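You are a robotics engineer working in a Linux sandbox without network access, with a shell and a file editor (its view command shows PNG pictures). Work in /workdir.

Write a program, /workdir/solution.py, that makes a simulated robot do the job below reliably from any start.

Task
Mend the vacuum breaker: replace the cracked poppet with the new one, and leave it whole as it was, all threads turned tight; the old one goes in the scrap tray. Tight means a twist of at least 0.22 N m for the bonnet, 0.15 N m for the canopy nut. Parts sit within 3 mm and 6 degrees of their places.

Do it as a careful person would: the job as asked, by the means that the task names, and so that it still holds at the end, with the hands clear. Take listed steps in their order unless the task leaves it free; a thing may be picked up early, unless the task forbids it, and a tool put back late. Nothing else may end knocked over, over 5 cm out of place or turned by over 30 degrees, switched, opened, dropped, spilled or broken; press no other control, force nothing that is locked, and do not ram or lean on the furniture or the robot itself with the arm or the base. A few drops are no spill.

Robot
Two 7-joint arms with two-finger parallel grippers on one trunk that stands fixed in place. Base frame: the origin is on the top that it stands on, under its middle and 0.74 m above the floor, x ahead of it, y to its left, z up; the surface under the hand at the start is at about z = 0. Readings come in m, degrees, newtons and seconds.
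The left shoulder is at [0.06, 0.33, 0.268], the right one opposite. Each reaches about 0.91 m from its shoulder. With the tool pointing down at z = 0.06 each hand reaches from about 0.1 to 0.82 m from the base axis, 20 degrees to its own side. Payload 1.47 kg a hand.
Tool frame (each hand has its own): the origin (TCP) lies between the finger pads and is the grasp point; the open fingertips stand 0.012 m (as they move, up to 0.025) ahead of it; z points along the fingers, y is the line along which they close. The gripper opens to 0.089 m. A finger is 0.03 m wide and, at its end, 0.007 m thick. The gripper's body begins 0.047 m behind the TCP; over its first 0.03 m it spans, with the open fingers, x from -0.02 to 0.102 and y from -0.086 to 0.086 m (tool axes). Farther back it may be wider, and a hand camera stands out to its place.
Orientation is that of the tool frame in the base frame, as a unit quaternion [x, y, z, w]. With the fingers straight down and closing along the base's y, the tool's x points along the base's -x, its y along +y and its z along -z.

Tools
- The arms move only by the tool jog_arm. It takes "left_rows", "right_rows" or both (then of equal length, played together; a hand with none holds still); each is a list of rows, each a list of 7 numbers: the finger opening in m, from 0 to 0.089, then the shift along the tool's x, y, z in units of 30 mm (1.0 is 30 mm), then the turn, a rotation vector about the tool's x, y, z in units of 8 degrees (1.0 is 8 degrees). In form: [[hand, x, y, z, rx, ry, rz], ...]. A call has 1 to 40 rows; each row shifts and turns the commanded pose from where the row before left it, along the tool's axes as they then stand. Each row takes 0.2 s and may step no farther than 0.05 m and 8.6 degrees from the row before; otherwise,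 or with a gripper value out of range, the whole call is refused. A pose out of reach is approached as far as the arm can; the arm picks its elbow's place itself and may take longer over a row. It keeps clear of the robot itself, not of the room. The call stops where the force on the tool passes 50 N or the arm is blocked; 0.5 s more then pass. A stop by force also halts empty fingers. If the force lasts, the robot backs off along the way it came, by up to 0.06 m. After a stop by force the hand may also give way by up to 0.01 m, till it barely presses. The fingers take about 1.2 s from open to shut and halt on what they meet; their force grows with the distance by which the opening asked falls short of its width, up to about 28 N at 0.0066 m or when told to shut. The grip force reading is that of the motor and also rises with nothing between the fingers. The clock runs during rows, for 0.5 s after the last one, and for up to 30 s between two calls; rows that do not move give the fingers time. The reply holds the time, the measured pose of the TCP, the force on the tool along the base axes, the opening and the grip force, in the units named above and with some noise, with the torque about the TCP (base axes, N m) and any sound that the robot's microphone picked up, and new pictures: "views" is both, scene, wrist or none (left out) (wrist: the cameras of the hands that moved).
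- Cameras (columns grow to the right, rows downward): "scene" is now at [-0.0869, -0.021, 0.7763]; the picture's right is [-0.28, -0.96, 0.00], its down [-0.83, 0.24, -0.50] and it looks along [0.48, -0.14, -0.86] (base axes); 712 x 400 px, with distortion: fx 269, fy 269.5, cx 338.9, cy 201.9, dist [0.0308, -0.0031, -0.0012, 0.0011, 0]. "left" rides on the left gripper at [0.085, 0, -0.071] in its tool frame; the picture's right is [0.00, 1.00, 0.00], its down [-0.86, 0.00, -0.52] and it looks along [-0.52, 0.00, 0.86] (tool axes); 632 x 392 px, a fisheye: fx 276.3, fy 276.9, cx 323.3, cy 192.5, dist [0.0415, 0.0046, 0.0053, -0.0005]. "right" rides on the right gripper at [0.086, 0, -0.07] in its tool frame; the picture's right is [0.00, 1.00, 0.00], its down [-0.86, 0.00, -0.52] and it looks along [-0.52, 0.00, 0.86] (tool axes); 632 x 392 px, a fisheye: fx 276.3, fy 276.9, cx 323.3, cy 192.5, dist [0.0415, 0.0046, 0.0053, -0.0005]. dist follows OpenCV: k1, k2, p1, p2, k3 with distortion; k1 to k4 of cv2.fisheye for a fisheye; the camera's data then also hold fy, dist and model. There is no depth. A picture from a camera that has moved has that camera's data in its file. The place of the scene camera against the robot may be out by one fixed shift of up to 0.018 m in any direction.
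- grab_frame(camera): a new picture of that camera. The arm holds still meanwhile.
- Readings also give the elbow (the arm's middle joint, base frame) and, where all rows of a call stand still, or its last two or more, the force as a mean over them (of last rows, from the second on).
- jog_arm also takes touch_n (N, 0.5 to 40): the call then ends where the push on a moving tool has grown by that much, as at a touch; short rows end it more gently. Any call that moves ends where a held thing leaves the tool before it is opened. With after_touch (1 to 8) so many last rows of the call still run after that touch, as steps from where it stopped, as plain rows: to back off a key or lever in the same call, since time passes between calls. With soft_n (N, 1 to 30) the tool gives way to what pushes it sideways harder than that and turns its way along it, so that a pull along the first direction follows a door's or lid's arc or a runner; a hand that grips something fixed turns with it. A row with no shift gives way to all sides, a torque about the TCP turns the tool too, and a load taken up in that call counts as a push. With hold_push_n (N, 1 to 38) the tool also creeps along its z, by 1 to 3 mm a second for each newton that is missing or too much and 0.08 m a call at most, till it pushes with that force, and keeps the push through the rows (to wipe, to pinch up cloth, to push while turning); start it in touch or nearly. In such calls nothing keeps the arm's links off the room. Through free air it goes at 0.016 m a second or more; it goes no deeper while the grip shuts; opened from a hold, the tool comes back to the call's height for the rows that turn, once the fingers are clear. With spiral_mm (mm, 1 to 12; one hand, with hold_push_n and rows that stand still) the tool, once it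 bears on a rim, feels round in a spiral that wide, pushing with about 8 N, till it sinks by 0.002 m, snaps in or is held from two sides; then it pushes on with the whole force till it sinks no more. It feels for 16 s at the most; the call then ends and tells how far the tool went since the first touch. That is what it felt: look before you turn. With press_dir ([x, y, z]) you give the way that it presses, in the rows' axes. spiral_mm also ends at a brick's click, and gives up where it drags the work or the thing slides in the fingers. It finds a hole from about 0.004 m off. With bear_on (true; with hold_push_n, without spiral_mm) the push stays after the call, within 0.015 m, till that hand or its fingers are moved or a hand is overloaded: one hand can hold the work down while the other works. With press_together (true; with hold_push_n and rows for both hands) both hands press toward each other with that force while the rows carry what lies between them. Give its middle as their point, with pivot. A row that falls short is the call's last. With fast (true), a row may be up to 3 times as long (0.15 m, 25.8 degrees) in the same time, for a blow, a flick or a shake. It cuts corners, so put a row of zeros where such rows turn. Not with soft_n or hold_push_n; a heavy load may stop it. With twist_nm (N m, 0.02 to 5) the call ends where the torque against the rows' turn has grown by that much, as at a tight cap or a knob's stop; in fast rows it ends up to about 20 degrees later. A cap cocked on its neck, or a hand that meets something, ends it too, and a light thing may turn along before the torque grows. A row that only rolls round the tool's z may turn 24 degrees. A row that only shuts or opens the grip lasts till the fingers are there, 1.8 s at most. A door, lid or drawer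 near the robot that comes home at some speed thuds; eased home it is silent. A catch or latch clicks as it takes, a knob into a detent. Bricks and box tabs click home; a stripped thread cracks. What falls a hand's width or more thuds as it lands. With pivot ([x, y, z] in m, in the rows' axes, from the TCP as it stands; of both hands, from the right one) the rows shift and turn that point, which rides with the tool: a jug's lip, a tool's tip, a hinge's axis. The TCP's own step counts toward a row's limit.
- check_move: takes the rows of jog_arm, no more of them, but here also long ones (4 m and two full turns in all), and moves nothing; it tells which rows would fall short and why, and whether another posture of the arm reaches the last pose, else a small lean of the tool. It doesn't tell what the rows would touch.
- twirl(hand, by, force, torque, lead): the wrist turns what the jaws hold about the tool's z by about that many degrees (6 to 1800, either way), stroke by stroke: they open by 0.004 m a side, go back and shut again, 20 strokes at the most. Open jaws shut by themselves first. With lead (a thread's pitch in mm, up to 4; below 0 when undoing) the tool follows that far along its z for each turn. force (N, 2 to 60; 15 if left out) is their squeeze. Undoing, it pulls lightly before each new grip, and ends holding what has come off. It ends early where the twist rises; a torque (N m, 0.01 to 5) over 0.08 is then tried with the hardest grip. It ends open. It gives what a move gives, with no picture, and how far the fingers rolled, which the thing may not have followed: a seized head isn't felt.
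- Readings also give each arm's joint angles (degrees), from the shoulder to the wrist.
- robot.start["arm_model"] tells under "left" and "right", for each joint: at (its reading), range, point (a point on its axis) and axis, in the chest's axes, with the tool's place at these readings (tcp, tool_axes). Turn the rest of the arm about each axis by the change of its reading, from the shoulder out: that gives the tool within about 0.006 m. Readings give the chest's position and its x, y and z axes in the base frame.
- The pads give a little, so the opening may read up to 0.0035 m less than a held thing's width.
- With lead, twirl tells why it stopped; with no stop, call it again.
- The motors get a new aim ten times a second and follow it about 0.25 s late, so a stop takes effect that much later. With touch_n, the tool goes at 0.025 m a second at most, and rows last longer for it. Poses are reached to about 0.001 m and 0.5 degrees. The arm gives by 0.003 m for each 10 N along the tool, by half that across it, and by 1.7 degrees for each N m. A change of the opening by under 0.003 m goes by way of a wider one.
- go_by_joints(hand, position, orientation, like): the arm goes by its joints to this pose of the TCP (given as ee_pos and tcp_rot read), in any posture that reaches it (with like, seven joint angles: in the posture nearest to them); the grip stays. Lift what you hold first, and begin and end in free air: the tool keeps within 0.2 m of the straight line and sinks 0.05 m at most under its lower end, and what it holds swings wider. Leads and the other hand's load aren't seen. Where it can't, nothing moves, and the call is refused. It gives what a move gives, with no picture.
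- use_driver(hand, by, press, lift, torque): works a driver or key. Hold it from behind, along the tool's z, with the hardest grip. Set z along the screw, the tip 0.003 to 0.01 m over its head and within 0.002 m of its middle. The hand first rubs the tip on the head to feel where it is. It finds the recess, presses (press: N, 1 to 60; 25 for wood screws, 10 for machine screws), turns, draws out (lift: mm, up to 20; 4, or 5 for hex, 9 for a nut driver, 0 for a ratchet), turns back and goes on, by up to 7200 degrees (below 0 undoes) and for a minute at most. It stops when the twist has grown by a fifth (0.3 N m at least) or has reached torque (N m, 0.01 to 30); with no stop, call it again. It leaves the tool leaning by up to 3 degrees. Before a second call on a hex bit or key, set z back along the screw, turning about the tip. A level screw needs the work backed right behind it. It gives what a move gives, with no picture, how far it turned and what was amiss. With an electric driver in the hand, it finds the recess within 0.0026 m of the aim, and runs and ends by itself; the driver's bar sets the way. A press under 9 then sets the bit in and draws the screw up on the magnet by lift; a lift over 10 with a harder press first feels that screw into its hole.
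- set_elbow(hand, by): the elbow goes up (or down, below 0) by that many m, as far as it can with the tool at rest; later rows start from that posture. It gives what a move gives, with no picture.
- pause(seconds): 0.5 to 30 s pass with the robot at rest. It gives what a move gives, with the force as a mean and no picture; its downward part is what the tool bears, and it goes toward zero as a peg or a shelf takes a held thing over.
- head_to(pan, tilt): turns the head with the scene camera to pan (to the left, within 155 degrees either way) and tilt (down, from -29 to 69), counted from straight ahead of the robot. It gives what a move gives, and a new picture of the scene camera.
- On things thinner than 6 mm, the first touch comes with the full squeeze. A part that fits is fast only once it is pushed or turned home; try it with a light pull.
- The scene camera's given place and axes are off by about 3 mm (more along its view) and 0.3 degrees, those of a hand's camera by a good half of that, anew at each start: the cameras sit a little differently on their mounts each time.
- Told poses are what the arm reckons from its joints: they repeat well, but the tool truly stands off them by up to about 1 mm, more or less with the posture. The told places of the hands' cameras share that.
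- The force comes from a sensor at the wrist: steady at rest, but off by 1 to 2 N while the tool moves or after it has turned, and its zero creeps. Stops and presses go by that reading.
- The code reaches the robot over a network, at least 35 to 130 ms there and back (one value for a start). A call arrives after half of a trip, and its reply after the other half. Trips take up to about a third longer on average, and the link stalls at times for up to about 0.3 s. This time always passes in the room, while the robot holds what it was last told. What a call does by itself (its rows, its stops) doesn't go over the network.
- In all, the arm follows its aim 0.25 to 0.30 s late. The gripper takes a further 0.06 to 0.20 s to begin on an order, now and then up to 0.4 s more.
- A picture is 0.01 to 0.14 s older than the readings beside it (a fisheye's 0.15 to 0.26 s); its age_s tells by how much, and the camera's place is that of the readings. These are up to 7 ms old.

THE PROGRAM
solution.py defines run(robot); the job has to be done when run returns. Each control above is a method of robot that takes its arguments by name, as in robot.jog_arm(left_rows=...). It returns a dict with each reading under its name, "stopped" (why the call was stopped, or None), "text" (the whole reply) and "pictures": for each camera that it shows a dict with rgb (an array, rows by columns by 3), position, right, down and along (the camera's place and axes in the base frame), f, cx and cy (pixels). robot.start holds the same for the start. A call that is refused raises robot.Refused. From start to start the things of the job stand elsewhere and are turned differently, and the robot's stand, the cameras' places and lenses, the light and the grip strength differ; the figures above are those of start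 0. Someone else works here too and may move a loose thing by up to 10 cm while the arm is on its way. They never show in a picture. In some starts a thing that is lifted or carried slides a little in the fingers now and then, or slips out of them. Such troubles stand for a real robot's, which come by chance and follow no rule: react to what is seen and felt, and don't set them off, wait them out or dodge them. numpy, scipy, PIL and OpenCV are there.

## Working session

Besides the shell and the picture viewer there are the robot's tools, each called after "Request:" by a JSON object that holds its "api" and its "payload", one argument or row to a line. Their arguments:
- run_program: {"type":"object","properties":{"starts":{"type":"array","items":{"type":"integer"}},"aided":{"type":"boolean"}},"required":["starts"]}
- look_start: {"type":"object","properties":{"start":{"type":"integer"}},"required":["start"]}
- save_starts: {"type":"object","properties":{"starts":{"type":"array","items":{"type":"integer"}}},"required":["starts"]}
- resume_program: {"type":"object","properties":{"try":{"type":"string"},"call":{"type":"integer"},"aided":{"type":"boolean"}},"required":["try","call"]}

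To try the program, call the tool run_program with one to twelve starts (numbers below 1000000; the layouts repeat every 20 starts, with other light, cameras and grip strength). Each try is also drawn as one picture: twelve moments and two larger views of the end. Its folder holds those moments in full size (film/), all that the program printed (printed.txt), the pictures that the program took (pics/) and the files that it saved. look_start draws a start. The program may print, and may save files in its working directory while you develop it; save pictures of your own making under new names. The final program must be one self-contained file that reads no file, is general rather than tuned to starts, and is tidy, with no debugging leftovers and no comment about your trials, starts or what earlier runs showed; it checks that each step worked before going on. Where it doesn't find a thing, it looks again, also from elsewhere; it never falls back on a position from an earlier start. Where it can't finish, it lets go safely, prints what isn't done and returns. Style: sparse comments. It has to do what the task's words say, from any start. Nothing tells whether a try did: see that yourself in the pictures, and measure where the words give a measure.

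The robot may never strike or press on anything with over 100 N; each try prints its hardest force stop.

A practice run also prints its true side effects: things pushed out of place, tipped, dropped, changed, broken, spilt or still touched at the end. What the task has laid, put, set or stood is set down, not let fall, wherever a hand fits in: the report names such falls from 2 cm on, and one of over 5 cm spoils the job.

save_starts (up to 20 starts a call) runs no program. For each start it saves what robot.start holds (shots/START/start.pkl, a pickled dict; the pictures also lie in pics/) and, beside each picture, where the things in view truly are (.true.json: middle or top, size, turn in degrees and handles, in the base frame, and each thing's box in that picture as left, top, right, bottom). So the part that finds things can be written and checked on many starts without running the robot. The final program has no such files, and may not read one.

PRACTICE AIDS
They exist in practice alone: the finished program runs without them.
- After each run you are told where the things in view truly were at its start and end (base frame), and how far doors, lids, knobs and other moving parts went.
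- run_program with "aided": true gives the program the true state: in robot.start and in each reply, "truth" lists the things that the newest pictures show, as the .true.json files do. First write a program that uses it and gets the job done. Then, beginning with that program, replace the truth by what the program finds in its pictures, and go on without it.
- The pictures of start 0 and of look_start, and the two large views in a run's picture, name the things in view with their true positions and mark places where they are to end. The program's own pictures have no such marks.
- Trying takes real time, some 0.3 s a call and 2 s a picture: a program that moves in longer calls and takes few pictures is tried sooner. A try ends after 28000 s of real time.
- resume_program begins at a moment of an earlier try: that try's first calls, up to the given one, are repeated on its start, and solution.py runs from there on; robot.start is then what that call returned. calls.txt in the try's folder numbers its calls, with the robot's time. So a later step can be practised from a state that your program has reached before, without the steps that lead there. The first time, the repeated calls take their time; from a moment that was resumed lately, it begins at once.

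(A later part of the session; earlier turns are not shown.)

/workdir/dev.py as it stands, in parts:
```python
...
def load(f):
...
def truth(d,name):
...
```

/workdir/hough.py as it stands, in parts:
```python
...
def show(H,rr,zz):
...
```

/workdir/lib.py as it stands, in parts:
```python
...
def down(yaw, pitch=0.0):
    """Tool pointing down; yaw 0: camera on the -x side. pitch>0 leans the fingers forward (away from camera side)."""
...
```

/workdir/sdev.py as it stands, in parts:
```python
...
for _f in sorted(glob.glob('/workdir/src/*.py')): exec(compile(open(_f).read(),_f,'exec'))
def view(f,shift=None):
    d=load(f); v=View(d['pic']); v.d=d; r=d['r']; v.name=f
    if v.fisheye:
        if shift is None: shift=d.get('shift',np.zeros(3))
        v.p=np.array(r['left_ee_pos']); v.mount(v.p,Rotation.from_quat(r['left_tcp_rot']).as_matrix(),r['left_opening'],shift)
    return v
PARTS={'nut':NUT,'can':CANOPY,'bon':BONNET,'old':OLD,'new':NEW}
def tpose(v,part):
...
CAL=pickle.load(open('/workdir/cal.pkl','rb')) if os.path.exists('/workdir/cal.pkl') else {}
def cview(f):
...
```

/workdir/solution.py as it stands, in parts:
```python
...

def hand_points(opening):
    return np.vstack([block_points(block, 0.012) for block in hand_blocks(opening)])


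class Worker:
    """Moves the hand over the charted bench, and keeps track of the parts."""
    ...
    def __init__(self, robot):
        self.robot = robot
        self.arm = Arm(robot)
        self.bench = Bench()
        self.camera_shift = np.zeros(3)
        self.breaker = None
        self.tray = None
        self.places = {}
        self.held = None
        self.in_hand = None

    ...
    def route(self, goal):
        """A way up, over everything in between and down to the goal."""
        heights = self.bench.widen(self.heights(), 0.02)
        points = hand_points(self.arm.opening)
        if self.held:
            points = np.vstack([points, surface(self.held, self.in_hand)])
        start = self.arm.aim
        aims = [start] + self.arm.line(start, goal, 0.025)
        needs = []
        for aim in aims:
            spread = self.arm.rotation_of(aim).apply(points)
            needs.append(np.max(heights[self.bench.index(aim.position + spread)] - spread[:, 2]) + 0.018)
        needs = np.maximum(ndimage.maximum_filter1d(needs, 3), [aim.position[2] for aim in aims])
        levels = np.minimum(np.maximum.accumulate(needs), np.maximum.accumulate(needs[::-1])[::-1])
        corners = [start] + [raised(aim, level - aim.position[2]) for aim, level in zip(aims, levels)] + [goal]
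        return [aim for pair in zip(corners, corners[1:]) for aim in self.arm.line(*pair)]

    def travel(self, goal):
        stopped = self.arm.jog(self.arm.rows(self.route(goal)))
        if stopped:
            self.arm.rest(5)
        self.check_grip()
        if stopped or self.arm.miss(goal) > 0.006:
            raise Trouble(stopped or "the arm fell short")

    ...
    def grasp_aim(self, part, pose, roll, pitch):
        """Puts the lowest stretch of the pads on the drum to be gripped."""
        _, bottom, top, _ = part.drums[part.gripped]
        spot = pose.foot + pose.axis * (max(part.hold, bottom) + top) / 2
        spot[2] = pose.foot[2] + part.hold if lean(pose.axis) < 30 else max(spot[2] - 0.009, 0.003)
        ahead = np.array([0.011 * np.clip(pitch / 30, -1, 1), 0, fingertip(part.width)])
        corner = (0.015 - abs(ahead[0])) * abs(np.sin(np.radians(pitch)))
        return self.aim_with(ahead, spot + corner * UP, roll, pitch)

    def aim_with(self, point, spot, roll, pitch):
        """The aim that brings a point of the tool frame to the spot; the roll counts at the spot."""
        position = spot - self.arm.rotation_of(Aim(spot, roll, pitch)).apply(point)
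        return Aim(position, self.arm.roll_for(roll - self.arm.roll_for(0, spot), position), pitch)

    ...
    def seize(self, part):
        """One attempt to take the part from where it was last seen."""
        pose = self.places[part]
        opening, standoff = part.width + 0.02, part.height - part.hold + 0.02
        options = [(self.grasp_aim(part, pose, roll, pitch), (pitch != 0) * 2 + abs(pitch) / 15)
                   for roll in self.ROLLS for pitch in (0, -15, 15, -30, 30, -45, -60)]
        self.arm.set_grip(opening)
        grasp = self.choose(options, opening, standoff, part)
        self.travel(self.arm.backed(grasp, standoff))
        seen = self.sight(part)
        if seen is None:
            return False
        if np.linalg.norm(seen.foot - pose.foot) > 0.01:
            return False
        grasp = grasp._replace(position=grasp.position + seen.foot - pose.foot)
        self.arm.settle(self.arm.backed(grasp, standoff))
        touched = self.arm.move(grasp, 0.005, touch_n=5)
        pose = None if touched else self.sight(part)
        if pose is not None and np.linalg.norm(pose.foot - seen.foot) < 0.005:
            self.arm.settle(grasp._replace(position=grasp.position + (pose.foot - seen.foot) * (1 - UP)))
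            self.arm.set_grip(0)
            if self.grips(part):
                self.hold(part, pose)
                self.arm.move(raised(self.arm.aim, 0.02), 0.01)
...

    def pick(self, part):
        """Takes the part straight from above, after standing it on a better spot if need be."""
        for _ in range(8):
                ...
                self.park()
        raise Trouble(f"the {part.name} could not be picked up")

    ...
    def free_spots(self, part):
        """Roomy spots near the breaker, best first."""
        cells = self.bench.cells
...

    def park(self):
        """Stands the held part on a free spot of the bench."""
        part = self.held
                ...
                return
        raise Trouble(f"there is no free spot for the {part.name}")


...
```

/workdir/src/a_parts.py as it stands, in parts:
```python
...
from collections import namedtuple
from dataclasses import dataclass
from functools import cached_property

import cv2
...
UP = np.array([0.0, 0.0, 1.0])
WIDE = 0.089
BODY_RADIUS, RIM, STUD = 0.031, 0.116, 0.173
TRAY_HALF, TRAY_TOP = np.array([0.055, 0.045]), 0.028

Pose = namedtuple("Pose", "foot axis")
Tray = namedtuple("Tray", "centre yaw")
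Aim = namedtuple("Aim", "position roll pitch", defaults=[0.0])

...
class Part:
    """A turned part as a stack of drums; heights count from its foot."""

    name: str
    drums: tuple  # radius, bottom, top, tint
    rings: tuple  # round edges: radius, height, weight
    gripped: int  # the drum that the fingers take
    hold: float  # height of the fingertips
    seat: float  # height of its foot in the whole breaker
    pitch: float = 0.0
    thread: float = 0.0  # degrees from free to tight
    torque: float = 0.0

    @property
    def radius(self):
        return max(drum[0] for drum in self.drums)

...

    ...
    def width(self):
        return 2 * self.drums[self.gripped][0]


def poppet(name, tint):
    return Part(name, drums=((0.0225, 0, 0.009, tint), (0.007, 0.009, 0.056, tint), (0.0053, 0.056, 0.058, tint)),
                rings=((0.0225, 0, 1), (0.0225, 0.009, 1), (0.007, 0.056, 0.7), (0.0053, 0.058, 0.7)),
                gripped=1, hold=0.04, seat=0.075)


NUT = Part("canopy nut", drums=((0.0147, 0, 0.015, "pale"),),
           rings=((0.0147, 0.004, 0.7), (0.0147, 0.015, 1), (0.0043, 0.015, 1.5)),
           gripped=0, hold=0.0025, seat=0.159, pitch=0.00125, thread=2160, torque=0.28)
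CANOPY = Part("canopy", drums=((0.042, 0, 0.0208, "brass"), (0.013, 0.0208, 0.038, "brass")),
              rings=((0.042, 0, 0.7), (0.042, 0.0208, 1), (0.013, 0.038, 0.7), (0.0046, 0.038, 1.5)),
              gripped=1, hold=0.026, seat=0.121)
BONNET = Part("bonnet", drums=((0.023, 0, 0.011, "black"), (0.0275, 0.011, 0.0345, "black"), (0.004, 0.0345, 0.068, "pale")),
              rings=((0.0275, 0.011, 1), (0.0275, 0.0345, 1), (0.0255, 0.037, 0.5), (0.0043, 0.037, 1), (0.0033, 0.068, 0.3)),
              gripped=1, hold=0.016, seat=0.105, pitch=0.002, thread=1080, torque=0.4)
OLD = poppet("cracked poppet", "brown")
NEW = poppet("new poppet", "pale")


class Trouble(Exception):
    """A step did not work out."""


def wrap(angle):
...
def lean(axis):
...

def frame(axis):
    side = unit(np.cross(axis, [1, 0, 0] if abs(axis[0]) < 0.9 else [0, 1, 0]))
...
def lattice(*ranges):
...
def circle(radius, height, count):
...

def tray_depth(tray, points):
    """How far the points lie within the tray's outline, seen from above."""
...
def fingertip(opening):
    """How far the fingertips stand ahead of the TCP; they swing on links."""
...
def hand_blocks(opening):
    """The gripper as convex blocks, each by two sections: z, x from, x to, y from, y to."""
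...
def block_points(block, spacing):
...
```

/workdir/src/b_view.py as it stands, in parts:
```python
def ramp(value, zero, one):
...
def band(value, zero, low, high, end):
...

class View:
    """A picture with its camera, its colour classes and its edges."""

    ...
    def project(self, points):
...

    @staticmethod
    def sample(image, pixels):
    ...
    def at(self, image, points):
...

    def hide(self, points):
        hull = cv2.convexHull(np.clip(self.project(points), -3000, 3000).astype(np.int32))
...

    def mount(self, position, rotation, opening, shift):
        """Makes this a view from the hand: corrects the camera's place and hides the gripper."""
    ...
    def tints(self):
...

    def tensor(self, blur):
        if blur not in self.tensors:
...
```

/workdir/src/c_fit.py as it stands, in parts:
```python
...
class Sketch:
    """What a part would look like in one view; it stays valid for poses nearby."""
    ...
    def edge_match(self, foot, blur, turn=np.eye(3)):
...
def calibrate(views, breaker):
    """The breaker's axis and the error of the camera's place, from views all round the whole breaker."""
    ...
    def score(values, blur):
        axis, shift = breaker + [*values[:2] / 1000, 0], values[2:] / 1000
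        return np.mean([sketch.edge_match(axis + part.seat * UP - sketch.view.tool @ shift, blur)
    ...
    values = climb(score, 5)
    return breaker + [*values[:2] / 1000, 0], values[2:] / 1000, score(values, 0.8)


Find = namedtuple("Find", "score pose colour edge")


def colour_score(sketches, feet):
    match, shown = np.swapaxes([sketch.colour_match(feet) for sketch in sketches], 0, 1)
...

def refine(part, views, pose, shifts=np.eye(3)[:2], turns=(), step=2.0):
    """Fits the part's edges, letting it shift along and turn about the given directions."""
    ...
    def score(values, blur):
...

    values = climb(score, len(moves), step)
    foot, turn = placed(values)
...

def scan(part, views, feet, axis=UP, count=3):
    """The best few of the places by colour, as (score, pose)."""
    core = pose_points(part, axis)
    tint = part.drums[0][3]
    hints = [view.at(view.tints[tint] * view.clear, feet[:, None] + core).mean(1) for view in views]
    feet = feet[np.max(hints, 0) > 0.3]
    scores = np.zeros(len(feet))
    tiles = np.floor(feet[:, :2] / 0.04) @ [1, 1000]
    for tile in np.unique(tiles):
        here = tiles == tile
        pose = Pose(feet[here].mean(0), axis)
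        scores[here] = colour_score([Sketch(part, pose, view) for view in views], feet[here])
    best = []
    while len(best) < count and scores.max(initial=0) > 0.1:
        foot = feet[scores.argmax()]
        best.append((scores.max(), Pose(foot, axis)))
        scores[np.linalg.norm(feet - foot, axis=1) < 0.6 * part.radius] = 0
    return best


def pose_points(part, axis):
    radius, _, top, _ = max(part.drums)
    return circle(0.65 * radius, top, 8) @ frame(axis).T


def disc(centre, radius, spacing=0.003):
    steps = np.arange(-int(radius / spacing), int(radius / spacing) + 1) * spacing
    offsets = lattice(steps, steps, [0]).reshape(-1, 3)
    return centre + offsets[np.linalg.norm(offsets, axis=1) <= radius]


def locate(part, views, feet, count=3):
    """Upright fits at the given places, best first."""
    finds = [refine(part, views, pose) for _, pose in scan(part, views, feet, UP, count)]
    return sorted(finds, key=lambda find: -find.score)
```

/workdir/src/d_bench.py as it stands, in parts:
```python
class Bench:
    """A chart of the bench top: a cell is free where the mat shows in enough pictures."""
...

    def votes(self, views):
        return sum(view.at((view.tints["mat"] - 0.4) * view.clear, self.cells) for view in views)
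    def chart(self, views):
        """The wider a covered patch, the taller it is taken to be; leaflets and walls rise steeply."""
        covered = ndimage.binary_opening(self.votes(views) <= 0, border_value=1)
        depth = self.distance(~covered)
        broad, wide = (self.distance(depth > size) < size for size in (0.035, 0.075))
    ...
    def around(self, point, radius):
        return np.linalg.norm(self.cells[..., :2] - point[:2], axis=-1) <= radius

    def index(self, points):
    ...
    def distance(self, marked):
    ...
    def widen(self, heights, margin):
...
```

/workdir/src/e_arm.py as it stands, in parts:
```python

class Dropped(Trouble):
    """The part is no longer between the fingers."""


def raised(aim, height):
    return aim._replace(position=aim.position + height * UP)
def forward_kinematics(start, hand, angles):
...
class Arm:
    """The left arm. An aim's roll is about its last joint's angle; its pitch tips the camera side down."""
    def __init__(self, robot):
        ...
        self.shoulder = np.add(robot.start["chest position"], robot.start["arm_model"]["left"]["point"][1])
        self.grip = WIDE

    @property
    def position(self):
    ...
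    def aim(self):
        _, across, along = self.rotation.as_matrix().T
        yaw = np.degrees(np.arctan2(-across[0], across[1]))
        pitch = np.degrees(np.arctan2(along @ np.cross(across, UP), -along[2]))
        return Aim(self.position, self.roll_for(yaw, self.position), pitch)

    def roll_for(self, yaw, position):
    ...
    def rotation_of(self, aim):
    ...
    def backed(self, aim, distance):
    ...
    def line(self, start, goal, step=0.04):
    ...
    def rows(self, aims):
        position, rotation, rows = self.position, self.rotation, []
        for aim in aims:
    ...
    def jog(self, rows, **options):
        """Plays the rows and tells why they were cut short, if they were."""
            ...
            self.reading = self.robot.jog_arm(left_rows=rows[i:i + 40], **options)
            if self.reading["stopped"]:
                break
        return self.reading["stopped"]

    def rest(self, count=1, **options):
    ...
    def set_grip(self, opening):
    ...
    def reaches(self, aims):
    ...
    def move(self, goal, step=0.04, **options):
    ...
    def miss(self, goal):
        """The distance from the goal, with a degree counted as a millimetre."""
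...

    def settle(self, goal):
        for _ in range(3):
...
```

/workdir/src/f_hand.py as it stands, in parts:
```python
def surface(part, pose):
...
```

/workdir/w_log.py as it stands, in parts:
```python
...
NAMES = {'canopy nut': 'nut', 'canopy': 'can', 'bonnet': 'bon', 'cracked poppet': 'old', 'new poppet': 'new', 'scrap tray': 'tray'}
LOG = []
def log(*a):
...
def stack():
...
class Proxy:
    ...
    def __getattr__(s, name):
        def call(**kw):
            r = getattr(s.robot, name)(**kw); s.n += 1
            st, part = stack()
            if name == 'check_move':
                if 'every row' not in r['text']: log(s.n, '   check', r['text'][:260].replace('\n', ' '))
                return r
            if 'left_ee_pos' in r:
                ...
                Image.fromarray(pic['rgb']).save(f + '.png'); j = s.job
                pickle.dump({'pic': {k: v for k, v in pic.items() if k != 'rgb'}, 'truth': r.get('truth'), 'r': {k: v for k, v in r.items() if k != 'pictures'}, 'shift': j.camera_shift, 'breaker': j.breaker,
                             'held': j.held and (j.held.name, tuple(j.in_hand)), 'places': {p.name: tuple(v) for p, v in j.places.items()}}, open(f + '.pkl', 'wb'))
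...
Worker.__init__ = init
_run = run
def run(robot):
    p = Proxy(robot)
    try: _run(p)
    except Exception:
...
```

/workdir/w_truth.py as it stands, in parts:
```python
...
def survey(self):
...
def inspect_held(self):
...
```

View /workdir/m.png

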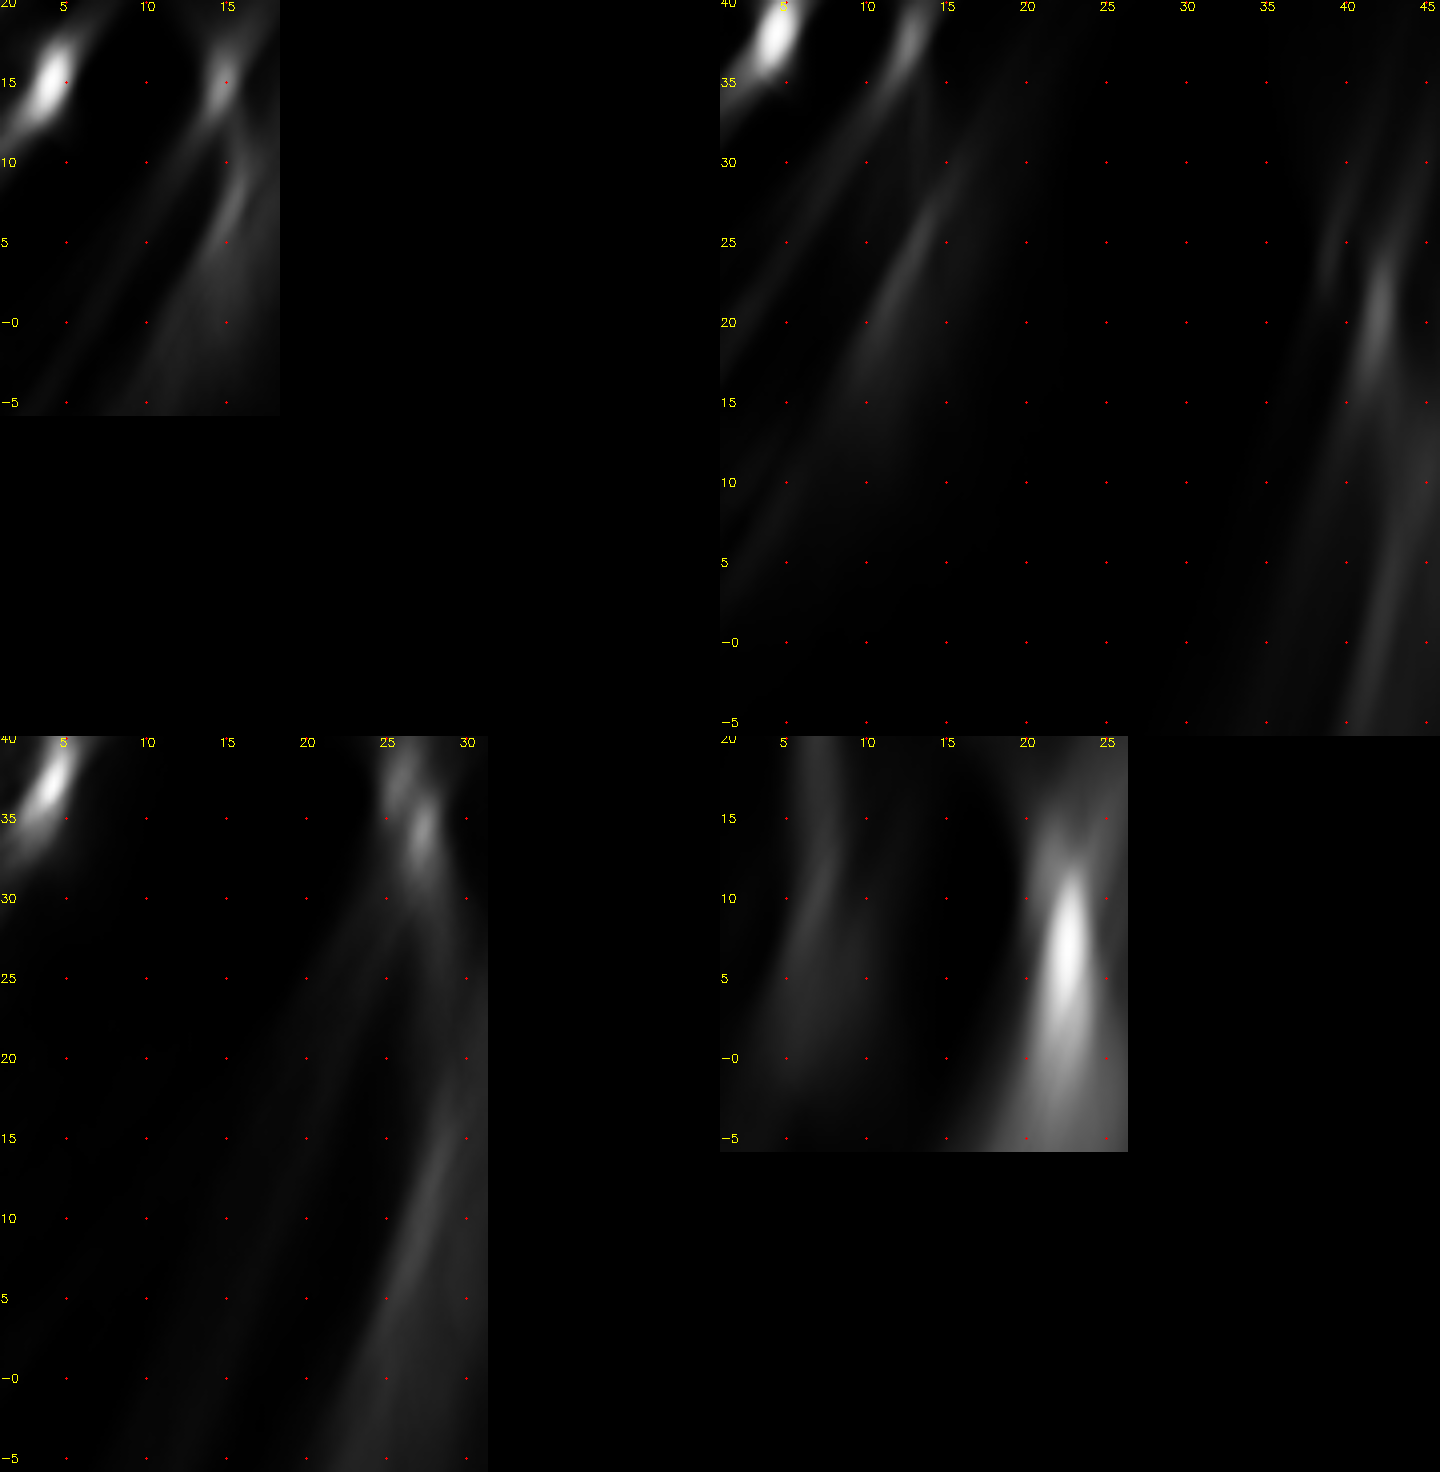

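```bash
cd /workdir && python - <<'E'
s=open('/workdir/src/a_parts.py').read()
s=s.replace('(0.0225, 0.009, 1), (0.007','(0.0225, 0.008, 1), (0.007').replace('((0.0225, 0, 0.009, tint), (0.007, 0.009,','((0.0225, 0, 0.008, tint), (0.007, 0.008,').replace("rings=((0.0225, 0, 1)","rings=((0.0225, 0.001, 0.7)")
s=s.replace('''drums=((0.0147, 0, 0.015, "pale"),),
           rings=((0.0147, 0.004, 0.7)''','''drums=((0.011, 0, 0.0055, "pale"), (0.0147, 0.0055, 0.015, "pale")),
           rings=((0.0147, 0.0055, 0.7)''').replace("gripped=0, hold=0.0025","gripped=1, hold=0.0025").replace("(0.0043, 0.015, 1.5)","(0.0041, 0.015, 1.5)").replace("(0.0046, 0.038","(0.0045, 0.038").replace("(0.013, 0.038, 0.7)","(0.0128, 0.038, 0.7)").replace("(0.0043, 0.037","(0.0041, 0.037")
s=s.replace("gripped=1, ","").replace("    gripped: int  # the drum that the fingers take\n","").replace("self.drums[self.gripped][0]","self.drums[1][0]").replace("# radius, bottom, top, tint","# radius, bottom, top, tint; the fingers take the second")
s=s.replace('''NEW = poppet("new poppet", "pale")
''','''NEW = poppet("new poppet", "pale")
WHOLE = Part("vacuum breaker", drums=((0.03, 0.04, 0.121, "brass"), (0.042, 0.121, 0.142, "brass"),
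                                      (0.0147, 0.164, 0.174, "pale")),
             rings=((0.042, 0.142, 1), (0.0147, 0.174, 2), (0.0043, 0.174, 1)), hold=0, seat=0)
''')
open('/workdir/src/a_parts.py','w').write(s)
s=open('/workdir/src/b_view.py').read()
a=s.index('    def hide('); b=s.index('    def mount(')
s=s[:a]+'''    def paint(self, image, points, value):
        hull = cv2.convexHull(np.clip(self.project(points), -3000, 3000).astype(np.int32))
        cv2.fillConvexPoly(image, hull, value)
        cv2.polylines(image, [hull], True, value, 5)

    def hide(self, points):
        self.paint(self.clear, points, 0)

'''+s[b:]
open('/workdir/src/b_view.py','w').write(s)
s=open('/workdir/src/d_bench.py').read()
a=s.index('    def votes('); b=s.index('        depth = self')
s=s[:a]+'''    def chart(self, views, known):
        """Leaves out the known things. The wider a covered patch, the taller it is taken to be."""
        votes = 0
        for view in views:
            mat = view.tints["mat"] - 0.4
            for points in known:
                view.paint(mat, points, 0.05)
            votes = votes + view.at(mat * view.clear, self.cells)
        covered = ndimage.binary_opening(votes <= 0, border_value=1)
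'''+s[b:]+'''
    def find_tray(self, views):
        rim = self.cells + 0.9 * TRAY_TOP * UP
        shown = sum(view.at(view.clear, rim) for view in views)
        red = sum(view.at(view.tints["red"] * view.clear, rim) for view in views)
        steps = np.arange(-18, 19) * self.CELL
        best = (0.45, None)
        for yaw in range(0, 180, 10):
            depth = tray_depth(Tray(0, yaw), lattice(steps, steps, [0])[:, :, 0])
            inner, outer = (np.float32(np.abs(depth - middle) < 0.008) for middle in (0.008, -0.012))
            filled, spilt = (cv2.filter2D(red, -1, zone) / (cv2.filter2D(shown, -1, zone) + 15) for zone in (inner, outer))
            scores = filled - spilt
            if scores.max() > best[0]:
                best = (scores.max(), Tray(self.best(scores), yaw))
        self.score = best[0]
        return best[1]

    def best(self, scores):
        return self.cells[np.unravel_index(scores.argmax(), scores.shape)]
'''
open('/workdir/src/d_bench.py','w').write(s)
E
cat >> src/c_fit.py <<'E'


def fit_held(part, view, pose):
    """Between the pads a part can only slide and tip in their plane."""
    sideways, across, along = view.tool.T
    sketch = Sketch(part, pose, view)
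    feet = [pose.foot + x * sideways + z * along
            for x in np.arange(-0.004, 0.0041, 0.001) for z in np.arange(-0.003, 0.0151, 0.001)]
    foot = max(feet, key=lambda trial: sketch.edge_match(trial, 0.8))
    return refine(part, [view], pose._replace(foot=foot), [sideways, along], [across] * TILT, 1.5, [0.8])
TILT=1
E
sed -i 's/turns=(), step=2.0):/turns=(), step=2.0, blurs=(2.4, 0.8)):/; s/values = climb(score, len(moves), step)/values = climb(score, len(moves), step, blurs)/' src/c_fit.py
python t6.py >/dev/null; cat > t10.py <<'E'
from sdev import *
import json
area=lattice(np.arange(0.1,0.65,0.006),np.arange(-0.45,0.4,0.006),[0]).reshape(-1,3)
T=dict(zip(range(20),[np.array(eval(l.split('] ')[0].split('canopy ')[1]+']')) for l in open('tab.txt') if l.startswith('    canopy [')]))
def fm(F,p):
    o=[x for x in F if np.linalg.norm((x.pose.foot-p)[:2])>0.02]
    return f"{((F[0].pose.foot-p)*1e3)[:2].round(1)} "+'%.2f c%.2f e%.2f'%(F[0].score,*F[0][2:])+(' | %.2f c%.2f e%.2f'%(o[0].score,*o[0][2:]) if o else '')
for s in range(20):
    st=pickle.load(open(f'shots/{s}/start.pkl','rb')); v=View(st['pictures']['left']).mount(np.array(st['left_ee_pos']),Rotation.from_quat(st['left_tcp_rot']).as_matrix(),0.089,np.zeros(3))
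    t=time.time(); F=locate(WHOLE,[v],area,6); print(s,fm(F,T[s]),'%.1fs'%(time.time()-t),end='\n' if s%2 else '   ;  ')
area=lattice(np.arange(0.0,0.6,0.004),np.arange(-0.45,0.35,0.004),[0]).reshape(-1,3)
for d in CAL:
    fs=(sorted(glob.glob(d+'/cal[0-3].png'))+sorted(glob.glob(d+'/sur*.png'))) or [sorted(glob.glob(d+'/v*survey.png'))[i] for i in (1,2,3,4,8,9,10)]
    V=[cview(f) for f in fs]; p=[tpose(v,NEW) for v in V if tpose(v,NEW)][0].foot; tr=[truth(v.d,'scrap tray') for v in V if truth(v.d,'scrap tray')][0]
    for v in V: v.hide(surface(WHOLE,Pose(CAL[d][0],UP)))
    t=time.time(); F=locate(NEW,V,area,8); t=time.time()-t; b=Bench(); y=b.find_tray(V)
    print(d[5:],fm(F,p),'%.1fs'%t,'tray',((y.centre-tr['centre'])*1e3)[:2].round(),wrap(2*(y.yaw-tr['yaw']))/2,round(float(b.score),2))
E
python t10.py; cat > t11.py <<'E'
from sdev import *
import sdev
fs=sorted(glob.glob('runs/012*/v*inspect_held.png'),key=lambda f:f.split('_')[2])+sorted(glob.glob('runs/011*/held[01].png'))
for f in fs:
    v=cview(f); part=PARTS[f.split('_')[2]] if '/v' in f else NEW; p=tpose(v,part)
    if p is None or v.d['r']['left_opening']<0.01: continue
    g=Pose(v.p+v.tool@[0,0,fingertip(part.width)+part.hold+0.005*('held' in f[-10:-5] and '/v' not in f)],-v.tool[:,2]); o=''
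    for sdev.TILT in (0,1):
        F=fit_held(part,v,g); o+=f" | {(v.tool.T@(F.pose.foot-p.foot)*1e3)[::2].round(1)} {np.degrees(v.tool[:,0]@F.pose.axis):.1f} c{F.colour:.2f} e{F.edge:.2f}"
    print(f[9:28],(v.tool.T@(p.foot-g.foot)*1e3)[::2].round(1),truth(v.d,part.name)['tilt'],o)
E
python t11.py
```

```text
0 [-1.7  2. ] 0.41 c0.79 e0.44 | 0.13 c0.52 e0.19 0.1s   ;  1 [ 2.4 -0.6] 0.46 c0.85 e0.46 | 0.13 c0.33 e0.26 0.1s
2 [-2.7 -1.3] 0.43 c0.80 e0.45 | 0.14 c0.40 e0.25 0.1s   ;  3 [-1.6  1.1] 0.60 c0.86 e0.60 | 0.14 c0.39 e0.26 0.1s
4 [1.6 0.7] 0.56 c0.86 e0.56 | 0.16 c0.39 e0.29 0.1s   ;  5 [-0.3  2.6] 0.24 c0.61 e0.31 | 0.14 c0.29 e0.31 0.1s
6 [-3.1  3.6] 0.35 c0.74 e0.39 | 0.16 c0.45 e0.27 0.1s   ;  7 [-0.6  1.2] 0.42 c0.85 e0.42 | 0.11 c0.35 e0.22 0.1s
8 [-0.3  0.3] 0.55 c0.83 e0.56 | 0.15 c0.38 e0.29 0.1s   ;  9 [2.  0.5] 0.40 c0.79 e0.43 | 0.15 c0.41 e0.26 0.1s
10 [-1.6  4. ] 0.51 c0.78 e0.55 | 0.13 c0.39 e0.24 0.1s   ;  11 [-3.   1.6] 0.48 c0.82 e0.50 | 0.14 c0.42 e0.25 0.1s
12 [-2.3 -1.7] 0.45 c0.88 e0.43 | 0.14 c0.42 e0.25 0.1s   ;  13 [-3.7  1.9] 0.50 c0.82 e0.51 | 0.16 c0.36 e0.31 0.1s
14 [-5.5  0.1] 0.53 c0.83 e0.54 | 0.12 c0.39 e0.23 0.1s   ;  15 [-0.9  1.1] 0.62 c0.81 e0.64 | 0.15 c0.36 e0.29 0.1s
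16 [-0.9  0.4] 0.60 c0.81 e0.63 | 0.13 c0.33 e0.27 0.1s   ;  17 [-2.1  3.3] 0.34 c0.77 e0.37 | 0.16 c0.38 e0.30 0.1s
18 [1.  0.7] 0.42 c0.82 e0.44 | 0.10 c0.32 e0.21 0.1s   ;  19 [-2.3  2.3] 0.49 c0.88 e0.47 | 0.15 c0.42 e0.26 0.1s
011_start0 [-0.6 -1.1] 0.65 c0.87 e0.64 | 0.20 c0.56 e0.28 2.6s tray [ 3. -2.] 2.0 0.93
011_start11 [-0.2  0.3] 0.68 c0.92 e0.63 | 0.22 c0.63 e0.28 2.6s tray [-1.  0.] -5.0 0.9
011_start16 [-0.2  1.8] 0.67 c0.90 e0.64 | 0.23 c0.65 e0.29 2.5s tray [ 0. -2.] 0.0 0.91
011_start17 [-1.1 -0.1] 0.69 c0.92 e0.64 | 0.25 c0.64 e0.32 2.7s tray [3. 2.] 0.0 0.91
011_start18 [0.2 0.7] 0.54 c0.89 e0.52 | 0.21 c0.59 e0.28 2.3s tray [ 0. -2.] 0.0 0.93
011_start2 [-0.  -0.3] 0.44 c0.90 e0.42 | 0.23 c0.66 e0.28 2.4s tray [ 0. -2.] 0.0 0.91
011_start3 [0.  0.5] 0.62 c0.89 e0.60 | 0.24 c0.62 e0.31 2.5s tray [ 0. -1.] 0.0 0.95
011_start4 [-0.3  0.1] 0.52 c0.89 e0.50 | 0.20 c0.62 e0.26 2.3s tray [-1.  2.] -1.0 0.93
011_start5 [-1.8 -0.4] 0.55 c0.89 e0.53 | 0.25 c0.69 e0.30 2.7s tray [ 1. -1.] -1.0 0.95
011_start7 [ 0.6 -0.6] 0.59 c0.91 e0.56 | 0.20 c0.63 e0.26 2.4s tray [ 0. -2.] 0.0 0.93
011_start8 [ 0.8 -0.3] 0.54 c0.88 e0.52 | 0.23 c0.55 e0.33 2.6s tray [ 0. -2.] 0.0 0.91
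011_start9 [-0.3  0.5] 0.60 c0.85 e0.60 | 0.22 c0.62 e0.29 2.4s tray [3. 1.] 5.0 0.91
012_start16 [-1.1  1. ] 0.64 c0.89 e0.62 | 0.23 c0.61 e0.30 3.1s tray [ 0. -2.] 0.0 0.92
012_start2 [0.3 0.1] 0.47 c0.91 e0.44 | 0.25 c0.63 e0.32 2.9s tray [ 0. -2.] 0.0 0.92
012_start4 [-0.2 -0.2] 0.45 c0.88 e0.44 | 0.20 c0.58 e0.27 2.8s tray [-1.  2.] -1.0 0.93
012_start7 [ 0.1 -0.4] 0.53 c0.92 e0.49 | 0.17 c0.56 e0.24 2.8s tray [ 0. -2.] 0.0 0.93
start2/v256_bon_ins [0.1 0.2] 0  | [-1.1  1. ] 0.0 c0.68 e0.48 | [-1.   0.9] -0.2 c0.68 e0.48
start2/v186_bon_tak [-0.1  0.2] 1  | [-1.  1.] -0.0 c0.75 e0.61 | [-0.9  0.9] 0.0 c0.75 e0.62
start7/v187_bon_tak [0.5 0.1] 0  | [-0.5 -0. ] 0.0 c0.77 e0.52 | [-0.5 -0. ] 0.0 c0.77 e0.53
start7/v259_bon_ins [0.3 0.7] 0  | [0.7 0. ] -0.0 c0.68 e0.46 | [0.7 0.1] -0.1 c0.68 e0.46
start4/v183_bon_tak [0.6 0.2] 0  | [-0.8  0.1] 0.0 c0.75 e0.59 | [-1.1  0. ] 0.6 c0.76 e0.59
start4/v255_bon_ins [-0.4  1. ] 0  | [ 0.3 -0.5] -0.0 c0.62 e0.40 | [ 1.1 -0.9] -0.4 c0.61 e0.43
start16/v183_bon_ta [0.  0.1] 0  | [0.1 0.4] -0.0 c0.75 e0.51 | [0.1 0.4] 0.0 c0.75 e0.50
start16/v255_bon_in [-0.5 -0.1] 0  | [-0.5  0.3] -0.0 c0.67 e0.43 | [-1.2  0.8] 0.9 c0.68 e0.44
start2/v6773_can_in [-0.7 -0.8] 0  | [-1.1  1.3] -0.0 c0.77 e0.63 | [-1.5  1.4] 0.7 c0.77 e0.62
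start2/v133_can_tak [-0.4 -1.2] 1  | [-0.6  1.1] -0.0 c0.72 e0.63 | [-0.8  1.2] 0.7 c0.73 e0.63
start7/v134_can_tak [0.4 0. ] 0  | [-0.2 -0.4] -0.0 c0.79 e0.64 | [-0.4 -0.4] 0.5 c0.79 e0.64
start7/v6968_can_in [ 0.7 -1.6] 0  | [-0.4  1. ] -0.0 c0.78 e0.63 | [-0.6  1. ] 0.6 c0.78 e0.62
start4/v131_can_tak [-0.   0.1] 0  | [0.  0.1] -0.0 c0.79 e0.64 | [-0.7  0.1] 1.6 c0.78 e0.63
start4/v4614_can_in [-0.  -0.6] 0  | [0.5 0.1] 0.0 c0.78 e0.61 | [0.1 0.1] 1.3 c0.77 e0.58
start16/v132_can_ta [ 0.3 -0.6] 0  | [-0.4  0.3] -0.0 c0.79 e0.65 | [-0.7  0.2] 0.5 c0.79 e0.62
start16/v7331_can_i [-0.9 -1. ] 0  | [0.1 0.6] -0.0 c0.79 e0.64 | [-0.7  0.8] 1.2 c0.79 e0.59
start2/v231_new_ins [ 0.4 -0.6] 1  | [ 1.1 -0.5] 0.0 c0.81 e0.55 | [ 1.8 -1.2] -0.2 c0.81 e0.54
start7/v234_new_ins [0.9 0.8] 0  | [-0.5  0.1] -0.0 c0.77 e0.57 | [-0.4  0.2] -0.1 c0.77 e0.56
start4/v230_new_ins [-0.1 -0.4] 1  | [ 1.3 -0.9] -0.0 c0.79 e0.56 | [ 1.3 -0.6] -0.4 c0.78 e0.55
start16/v230_new_in [ 0.1 -0.5] 0  | [ 0.4 -0.1] 0.0 c0.80 e0.55 | [0.3 0.3] -0.4 c0.78 e0.55
start2/v113_nut_tak [-0.4 -1.3] 0  | [-0.3 -0.4] -0.0 c0.76 e0.63 | [-1.1  0.4] 0.5 c0.76 e0.63
start2/v6798_nut_in [-0.1 -0.3] 1  | [-0.9  1.1] -0.0 c0.60 e0.74 | [-1.3  1.4] 0.5 c0.60 e0.74
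start7/v6993_nut_in [0.8 0.5] 0  | [-0.2  1. ] -0.0 c0.60 e0.74 | [0.1 0.8] -0.4 c0.60 e0.73
start7/v114_nut_tak [ 0.4 -1.3] 0  | [0.4 0.4] -0.0 c0.69 e0.63 | [0.5 0.2] 0.1 c0.69 e0.63
start4/v111_nut_tak [-0.6 -0.5] 0  | [ 1.3 -1.1] 0.0 c0.72 e0.66 | [ 1.  -0.9] 0.5 c0.72 e0.66
start4/v4642_nut_in [ 1.4 -0.4] 0  | [-0.2 -0.5] -0.0 c0.53 e0.74 | [-0.6 -0.2] 0.3 c0.53 e0.75
start16/v7356_nut_i [ 0.8 -0.4] 1  | [-0.5  0.4] -0.0 c0.53 e0.69 | [ 0.4 -0.1] -1.2 c0.54 e0.68
start16/v112_nut_ta [ 0.8 -0.3] 0  | [-1.   0.4] -0.0 c0.71 e0.60 | [-1.   0.2] 0.9 c0.70 e0.59
start2/v204_old_tak [ 0.4 -0.4] 0  | [-0.3  1.2] 0.0 c0.53 e0.55 | [-0.1  1.6] -1.0 c0.53 e0.54
start7/v207_old_tak [0.1 0.4] 0  | [ 0.8 -0.9] -0.0 c0.57 e0.52 | [ 0.8 -0.6] -0.6 c0.55 e0.51
start4/v203_old_tak [ 0.6 -0.9] 0  | [-1.4  0. ] 0.0 c0.55 e0.48 | [-1.6  0.5] -0.1 c0.55 e0.52
start16/v203_old_ta [ 0.4 -0.1] 1  | [ 0.9 -1.3] 0.0 c0.57 e0.55 | [ 0.9 -1.1] -0.1 c0.58 e0.55
start0/held0.png [ 0.8 -0.4] 0  | [ 0.9 -0.7] 0.0 c0.79 e0.53 | [ 0.9 -0.3] -0.3 c0.80 e0.54
start0/held1.png [ 0.1 -0.2] 0  | [ 0.9 -0.6] 0.0 c0.81 e0.56 | [ 0.9 -0.6] 0.0 c0.81 e0.56
start11/held0.png [ 0.3 -0.6] 0  | [ 0.9 -0.9] 0.0 c0.80 e0.59 | [ 0.8 -0.5] -0.4 c0.80 e0.59
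start16/held0.png [ 5.1 -1.7] 1  | [-3.1  4.2] -0.0 c0.73 e0.46 | [-3.1  4.2] -0.0 c0.73 e0.46
start16/held1.png [-0.5  2.6] 0  | [ 0.4 -1.1] -0.0 c0.78 e0.54 | [ 0.4 -0.9] -0.1 c0.78 e0.52
start17/held0.png [ 0.3 -0.8] 2  | [ 0.3 -0.1] 0.0 c0.80 e0.50 | [ 0.8 -0. ] -0.5 c0.79 e0.49
start17/held1.png [0.1 0.7] 0  | [-1.   0.8] -0.0 c0.80 e0.51 | [-0.4  0.3] -0.1 c0.81 e0.50
start2/held0.png [ 1.1 -1.4] 0  | [-0.5  0.4] -0.0 c0.82 e0.56 | [0.6 0.3] -0.9 c0.82 e0.54
start2/held1.png [ 0.9 -0.3] 1  | [0.1 0.1] -0.0 c0.81 e0.57 | [0.1 0.6] -0.6 c0.81 e0.55
start3/held0.png [-0.2 -0.6] 1  | [ 2.  -1.5] -0.0 c0.79 e0.54 | [ 1.9 -1.1] -0.4 c0.79 e0.55
start3/held1.png [ 0.8 -0.4] 0  | [ 1.  -1.3] -0.0 c0.80 e0.57 | [ 0.9 -0.5] -0.6 c0.80 e0.54
start5/held0.png [ 0.9 -0.7] 0  | [ 0.4 -0.1] 0.0 c0.78 e0.51 | [0.3 0.6] -0.8 c0.78 e0.52
start5/held1.png [-0.2  0.1] 0  | [ 1.3 -1.9] 0.0 c0.77 e0.54 | [ 1.2 -1.6] -0.2 c0.77 e0.53
start7/held0.png [0.4 0.7] 0  | [ 0.8 -1.1] -0.0 c0.81 e0.56 | [ 0.8 -0.6] -0.5 c0.82 e0.56
start7/held1.png [-0.3  0. ] 1  | [ 1.1 -0.5] -0.0 c0.82 e0.56 | [ 1.1 -0.3] -0.5 c0.83 e0.56
```

```bash
cd /workdir && python - <<'E'
s=open('src/a_parts.py').read()
s=s.replace("    pitch: float = 0.0\n","    leans: tuple = ()  # how its axis leans when it has fallen over\n    pitch: float = 0.0\n")
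s=s.replace("hold=0.04, seat=0.075)","hold=0.04, seat=0.075, leans=(108,))").replace("seat=0.159, pitch","seat=0.159, leans=(90, 180), pitch").replace("seat=0.121)","seat=0.121, leans=(149, 180))").replace("seat=0.105, pitch","seat=0.105, leans=(90, 125), pitch")
s=s.replace('''        return 2 * self.drums[1][0]
''','''        return 2 * self.drums[1][0]

    @property
    def entry(self):
        """The height of its foot as it first meets the breaker."""
        return STUD if self.seat > RIM else RIM

    def level(self, undone):
        """The height of its foot when it is so many degrees from tight."""
        return self.seat + np.clip(undone, 0, self.thread) / 360 * self.pitch
''')
s=s.replace('Aim = named','Find = namedtuple("Find", "score pose colour edge")\nAim = named')
s=s.replace('''    """A step did not work out."""
''','''    """A step did not work out."""
''').replace('''def tray_depth(''','''def disc(centre, radius, spacing=0.003):
    steps = np.arange(-int(radius / spacing), int(radius / spacing) + 1) * spacing
    offsets = lattice(steps, steps, [0]).reshape(-1, 3)
    return centre + offsets[np.linalg.norm(offsets, axis=1) <= radius]


def apart(a, b):
    """The distance as seen from above."""
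    return np.linalg.norm((a - b)[..., :2], axis=-1)


def surface(part, pose):
    rings = [circle(radius * share, height, 40) for radius, bottom, top, _ in part.drums
             for height in np.linspace(bottom, top, 6) for share in np.linspace(1, 0, 2 + int(radius / 0.005))]
    return pose.foot + np.vstack(rings) @ frame(pose.axis).T


def tray_corners(tray):
    corners = lattice(*np.outer(TRAY_HALF, [-1, 1]), [0, TRAY_TOP]).reshape(-1, 3)
    return tray.centre + Rotation.from_euler("z", tray.yaw, degrees=True).apply(corners)


def tray_depth(''').replace("WIDE = 0.089\n","FLAT = 1 - UP\nWIDE = 0.089\nCAMERA = np.array([0.085, 0.0, -0.071])\n")
s+='''

def hand_points(opening):
    return np.vstack([block_points(block, 0.012) for block in hand_blocks(opening)])
'''
open('src/a_parts.py','w').write(s)

s=open('src/b_view.py').read()
a=s.index('    """A picture with'); b=s.index('    @staticmethod')
s=s[:a]+'''    """A picture of the hand camera with its colour classes and its edges."""

    def __init__(self, reading):
        picture = reading["pictures"]["left"]
        self.rgb = np.asarray(picture["rgb"], np.float32)
        self.origin = np.array(picture["position"], float)
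        left, _, right = np.linalg.svd([picture["right"], picture["down"], picture["along"]])
        self.axes = left @ right
        self.focal = np.array([picture["f"], picture["fy"]])
        self.centre = np.array([picture["cx"], picture["cy"]])
        self.dist = picture["dist"]
        self.tool = Rotation.from_quat(reading["left_tcp_rot"]).as_matrix()
        self.tints = classify(self.rgb)
        self.tensors = {}
        rows, columns = np.indices(self.rgb.shape[:2])
        self.clear = np.float32(np.hypot(columns - self.centre[0], rows - self.centre[1]) < 0.49 * self.rgb.shape[1])
        for block in hand_blocks(reading["left_opening"])[:7]:
            self.paint(self.clear, reading["left_ee_pos"] + block_points(block, 0.02) @ self.tool.T, 0)

    def correct(self, on_hand, in_room):
        self.origin = self.origin + self.tool @ on_hand + in_room
        return self

    def project(self, points):
        x, y, z = np.moveaxis((points - self.origin) @ self.axes.T, -1, 0)
        radius = np.hypot(x, y) + 1e-12
        angle = np.arctan2(radius, z)
        k, square = self.dist, angle * angle
        gain = angle * (1 + square * (k[0] + square * (k[1] + square * (k[2] + square * k[3])))) / radius
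        return np.stack([x * gain, y * gain], -1) * self.focal + self.centre

'''+s[b:]
a=s.index('    def hide('); b=s.index('    def tensor(')
s=s[:a]+'''    def without(self, points):
        """The same view, blind where the given thing stands."""
        other = copy(self)
        other.clear = self.clear.copy()
        self.paint(other.clear, points, 0)
        return other

'''+s[b:]
s=s.replace('class View:','''def classify(rgb):
    """How likely each pixel is of each tint, judged against the green mat; shade leaves greenness as it is."""
    red, light, blue = np.moveaxis(np.log(cv2.GaussianBlur(rgb, (0, 0), 1.2) + 4), -1, 0)
    green, warm = light - 0.6 * red - 0.4 * blue, red - blue
    mat = ndimage.binary_erosion((light > np.log(35)) & (green > 0.07) & (np.abs(warm) < 0.4), iterations=3)
    levels = 0.13, 0.05, np.log(100)
    if mat.sum() > 500:
        levels = np.median(green[mat]), np.percentile(warm[mat], 20), np.percentile(light[mat], 80)
    green, warm, light = green - levels[0], warm - levels[1], light - levels[2]
    unshaded = warm + 0.22 * np.clip(light, -1.3, 0)
    grey = band(green, -0.26, -0.18, -0.08, -0.045) * band(warm, -0.25, -0.12, 0.5, 0.65)
    glare = ramp(rgb[..., 0], 225, 250)
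    return {
        "pale": grey * ramp(light, -1.3, -0.7),
        "black": np.maximum(grey * ramp(light, 0.2, -0.3), ramp(light, -1.4, -1.8)),
        "brass": np.maximum(ramp(green, -0.09, -0.04) * ramp(unshaded, 0.25, 0.4), 0.6 * glare),
        "brown": band(green, -0.32, -0.22, -0.06, -0.02) * ramp(warm, 0.35, 0.5),
        "red": ramp(green, -0.22, -0.34) * ramp(warm, 0.1, 0.3),
        "mat": ramp(green, -0.085, -0.055) * ramp(np.abs(unshaded), 0.27, 0.17) * band(light, -2, -1.7, 0.5, 0.65),
    }


class View:''')
open('src/b_view.py','w').write(s)
s=open('src/a_parts.py').read().replace("from functools import cached_property\n","").replace("from dataclasses","from copy import copy\nfrom dataclasses"); open('src/a_parts.py','w').write(s)

s=open('src/c_fit.py').read()
s=s.replace('Find = namedtuple("Find", "score pose colour edge")\n\n\n','')
s=s[:s.index('def scan(')]+'''def scan(part, views, feet, axis=UP, count=3):
    """The best few of the places by colour, as (score, pose)."""
    radius, _, top, tint = max(part.drums)
    core = circle(0.65 * radius, top, 8) @ frame(axis).T
    hints = [view.at(view.tints[tint] * view.clear, feet[:, None] + core).mean(1) for view in views]
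    feet = feet[np.max(hints, 0) > 0.25]
    scores = np.zeros(len(feet))
    tiles = np.floor((feet - feet.min(0, initial=9))[:, :2] / 0.05) @ [1, 1000]
    for tile in np.unique(tiles):
        here = tiles == tile
        pose = Pose(feet[here].mean(0), axis)
        scores[here] = colour_score([Sketch(part, pose, view) for view in views], feet[here])
    best = []
    while len(best) < count and scores.max(initial=0) > 0.1:
        foot = feet[scores.argmax()]
        best.append((scores.max(), Pose(foot, axis)))
        scores[np.linalg.norm(feet - foot, axis=1) < 0.6 * part.radius] = 0
    return best


def upright_fits(part, views, feet, count=3):
    return [refine(part, views, pose) for _, pose in scan(part, views, feet, UP, count)]


def fallen_fits(part, views, spot):
    """Fits of the part lying near the spot in any of its ways."""
    guesses = []
    for angle in part.leans:
        for heading in range(0, 360 if angle < 180 else 1, 20):
            axis = Rotation.from_euler("yz", [angle, heading], degrees=True).apply(UP)
            points = surface(part, Pose(np.zeros(3), axis))
            foot = spot - points.mean(0) * FLAT - points[:, 2].min() * UP
            guesses += scan(part, views, disc(foot, 0.024, 0.004), axis, 1)
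    guesses.sort(key=lambda guess: -guess[0])
    return [refine(part, views, pose, turns=[UP]) for _, pose in guesses[:6]]


def fit_held(part, view, pose):
    """Between the pads a part can only slide and tip in their plane."""
    sideways, across, along = view.tool.T
    sketch = Sketch(part, pose, view)
    feet = [pose.foot + x * sideways + z * along
            for x in np.arange(-0.01, 0.0101, 0.001) for z in np.arange(-0.009, 0.0141, 0.001)]
    foot = max(feet, key=lambda trial: sketch.edge_match(trial, 0.8))
    slid = refine(part, [view], pose._replace(foot=foot), [sideways, along], [across], 1.5, [0.8])
    steady = refine(part, [view], pose, [sideways], (), 1.5, [0.8])
    same = np.linalg.norm(slid.pose.foot - steady.pose.foot) < 0.0022 and slid.pose.axis @ pose.axis > 0.999
    return steady if same or steady.edge > slid.edge else slid


def fit_on_axis(part, view, pose):
    """The part's height on the breaker's axis."""
    sketch = Sketch(part, pose, view)
    foot = max(pose.foot + np.arange(-0.004, 0.02, 0.001)[:, None] * UP, key=lambda trial: sketch.edge_match(trial, 0.8))
    return refine(part, [view], pose._replace(foot=foot), [UP], (), 1.5, [0.8])
'''
open('src/c_fit.py','w').write(s)
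s=open('src/d_bench.py').read().replace("        self.score = best[0]\n","").replace("return np.linalg.norm(self.cells[..., :2] - point[:2], axis=-1) <= radius","return apart(self.cells, point) <= radius"); open('src/d_bench.py','w').write(s)

s=open('src/e_arm.py').read()
s=s.replace('''class Dropped(Trouble):
    """The part is no longer between the fingers."""


''','')
s=s.replace('''        self.grip = WIDE
''','''        self.grip = WIDE
        self.ordered = self.position, self.rotation
''')
a=s.index('    @property\n    def force'); b=s.index('    @property\n    def twist'); s=s[:a]+s[b:]
s=s.replace('''        _, across, along = self.rotation.as_matrix().T
''','''        position, rotation = self.ordered
        _, across, along = rotation.as_matrix().T
''').replace("return Aim(self.position, self.roll_for(yaw, self.position), pitch)","return Aim(position, self.roll_for(yaw, position), pitch)")
s=s.replace("position, rotation, rows = self.position, self.rotation, []","(position, rotation), rows = self.ordered, []")
s=s.replace('''            if self.reading["stopped"]:
                break
        return self.reading["stopped"]
''','''            self.track(rows[i:i + 40], "hold_push_n" in options)
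            if self.reading["stopped"]:
                break
        return self.reading["stopped"]

    def track(self, rows, pressed):
        """Rows count from the ordered pose, which the measured one only scatters around."""
        position, rotation = self.ordered
        for row in np.array(rows):
            position = position + rotation.apply(0.03 * row[1:4])
            rotation = rotation * Rotation.from_rotvec(np.radians(8 * row[4:]))
        stopped = self.reading["stopped"] or ""
        if stopped or pressed:
            position = position * FLAT + self.position * UP
        error = self.position - position
        astray = np.any(np.abs(error) > [0.0025, 0.0025, 0.008]) or (rotation.inv() * self.rotation).magnitude() > 0.06
        if astray or stopped and "row's line" not in stopped:
            position, rotation = self.position, self.rotation
        self.ordered = position, rotation

    def trim(self):
        """In free air, draws the reckoned order a little toward the measured pose."""
        position, rotation = self.ordered
        turn = (rotation.inv() * self.rotation).as_rotvec()
        self.ordered = position + 0.3 * (self.position - position), rotation * Rotation.from_rotvec(0.3 * turn)
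''')
a=s.index('    def settle('); s=s[:a]+'''    def turn(self, angle, pitch=0.0, rate=23, pull=0.0, **options):
        """Rolls about the tool's axis, anticlockwise from above, rising by the pitch for each turn."""
        count = int(abs(angle) / rate) + 1
        grip, step = float(self.grip), float(angle / count)
        rows = [[grip, 0, 0, -pitch * step / 360 / 0.03, 0, 0, -step / 8]] * count
        if pull:
            rows += [[grip, 0, 0, -share * pull / 0.03, 0, 0, 0] for share in (0, 0.5, 0.5, 0)]
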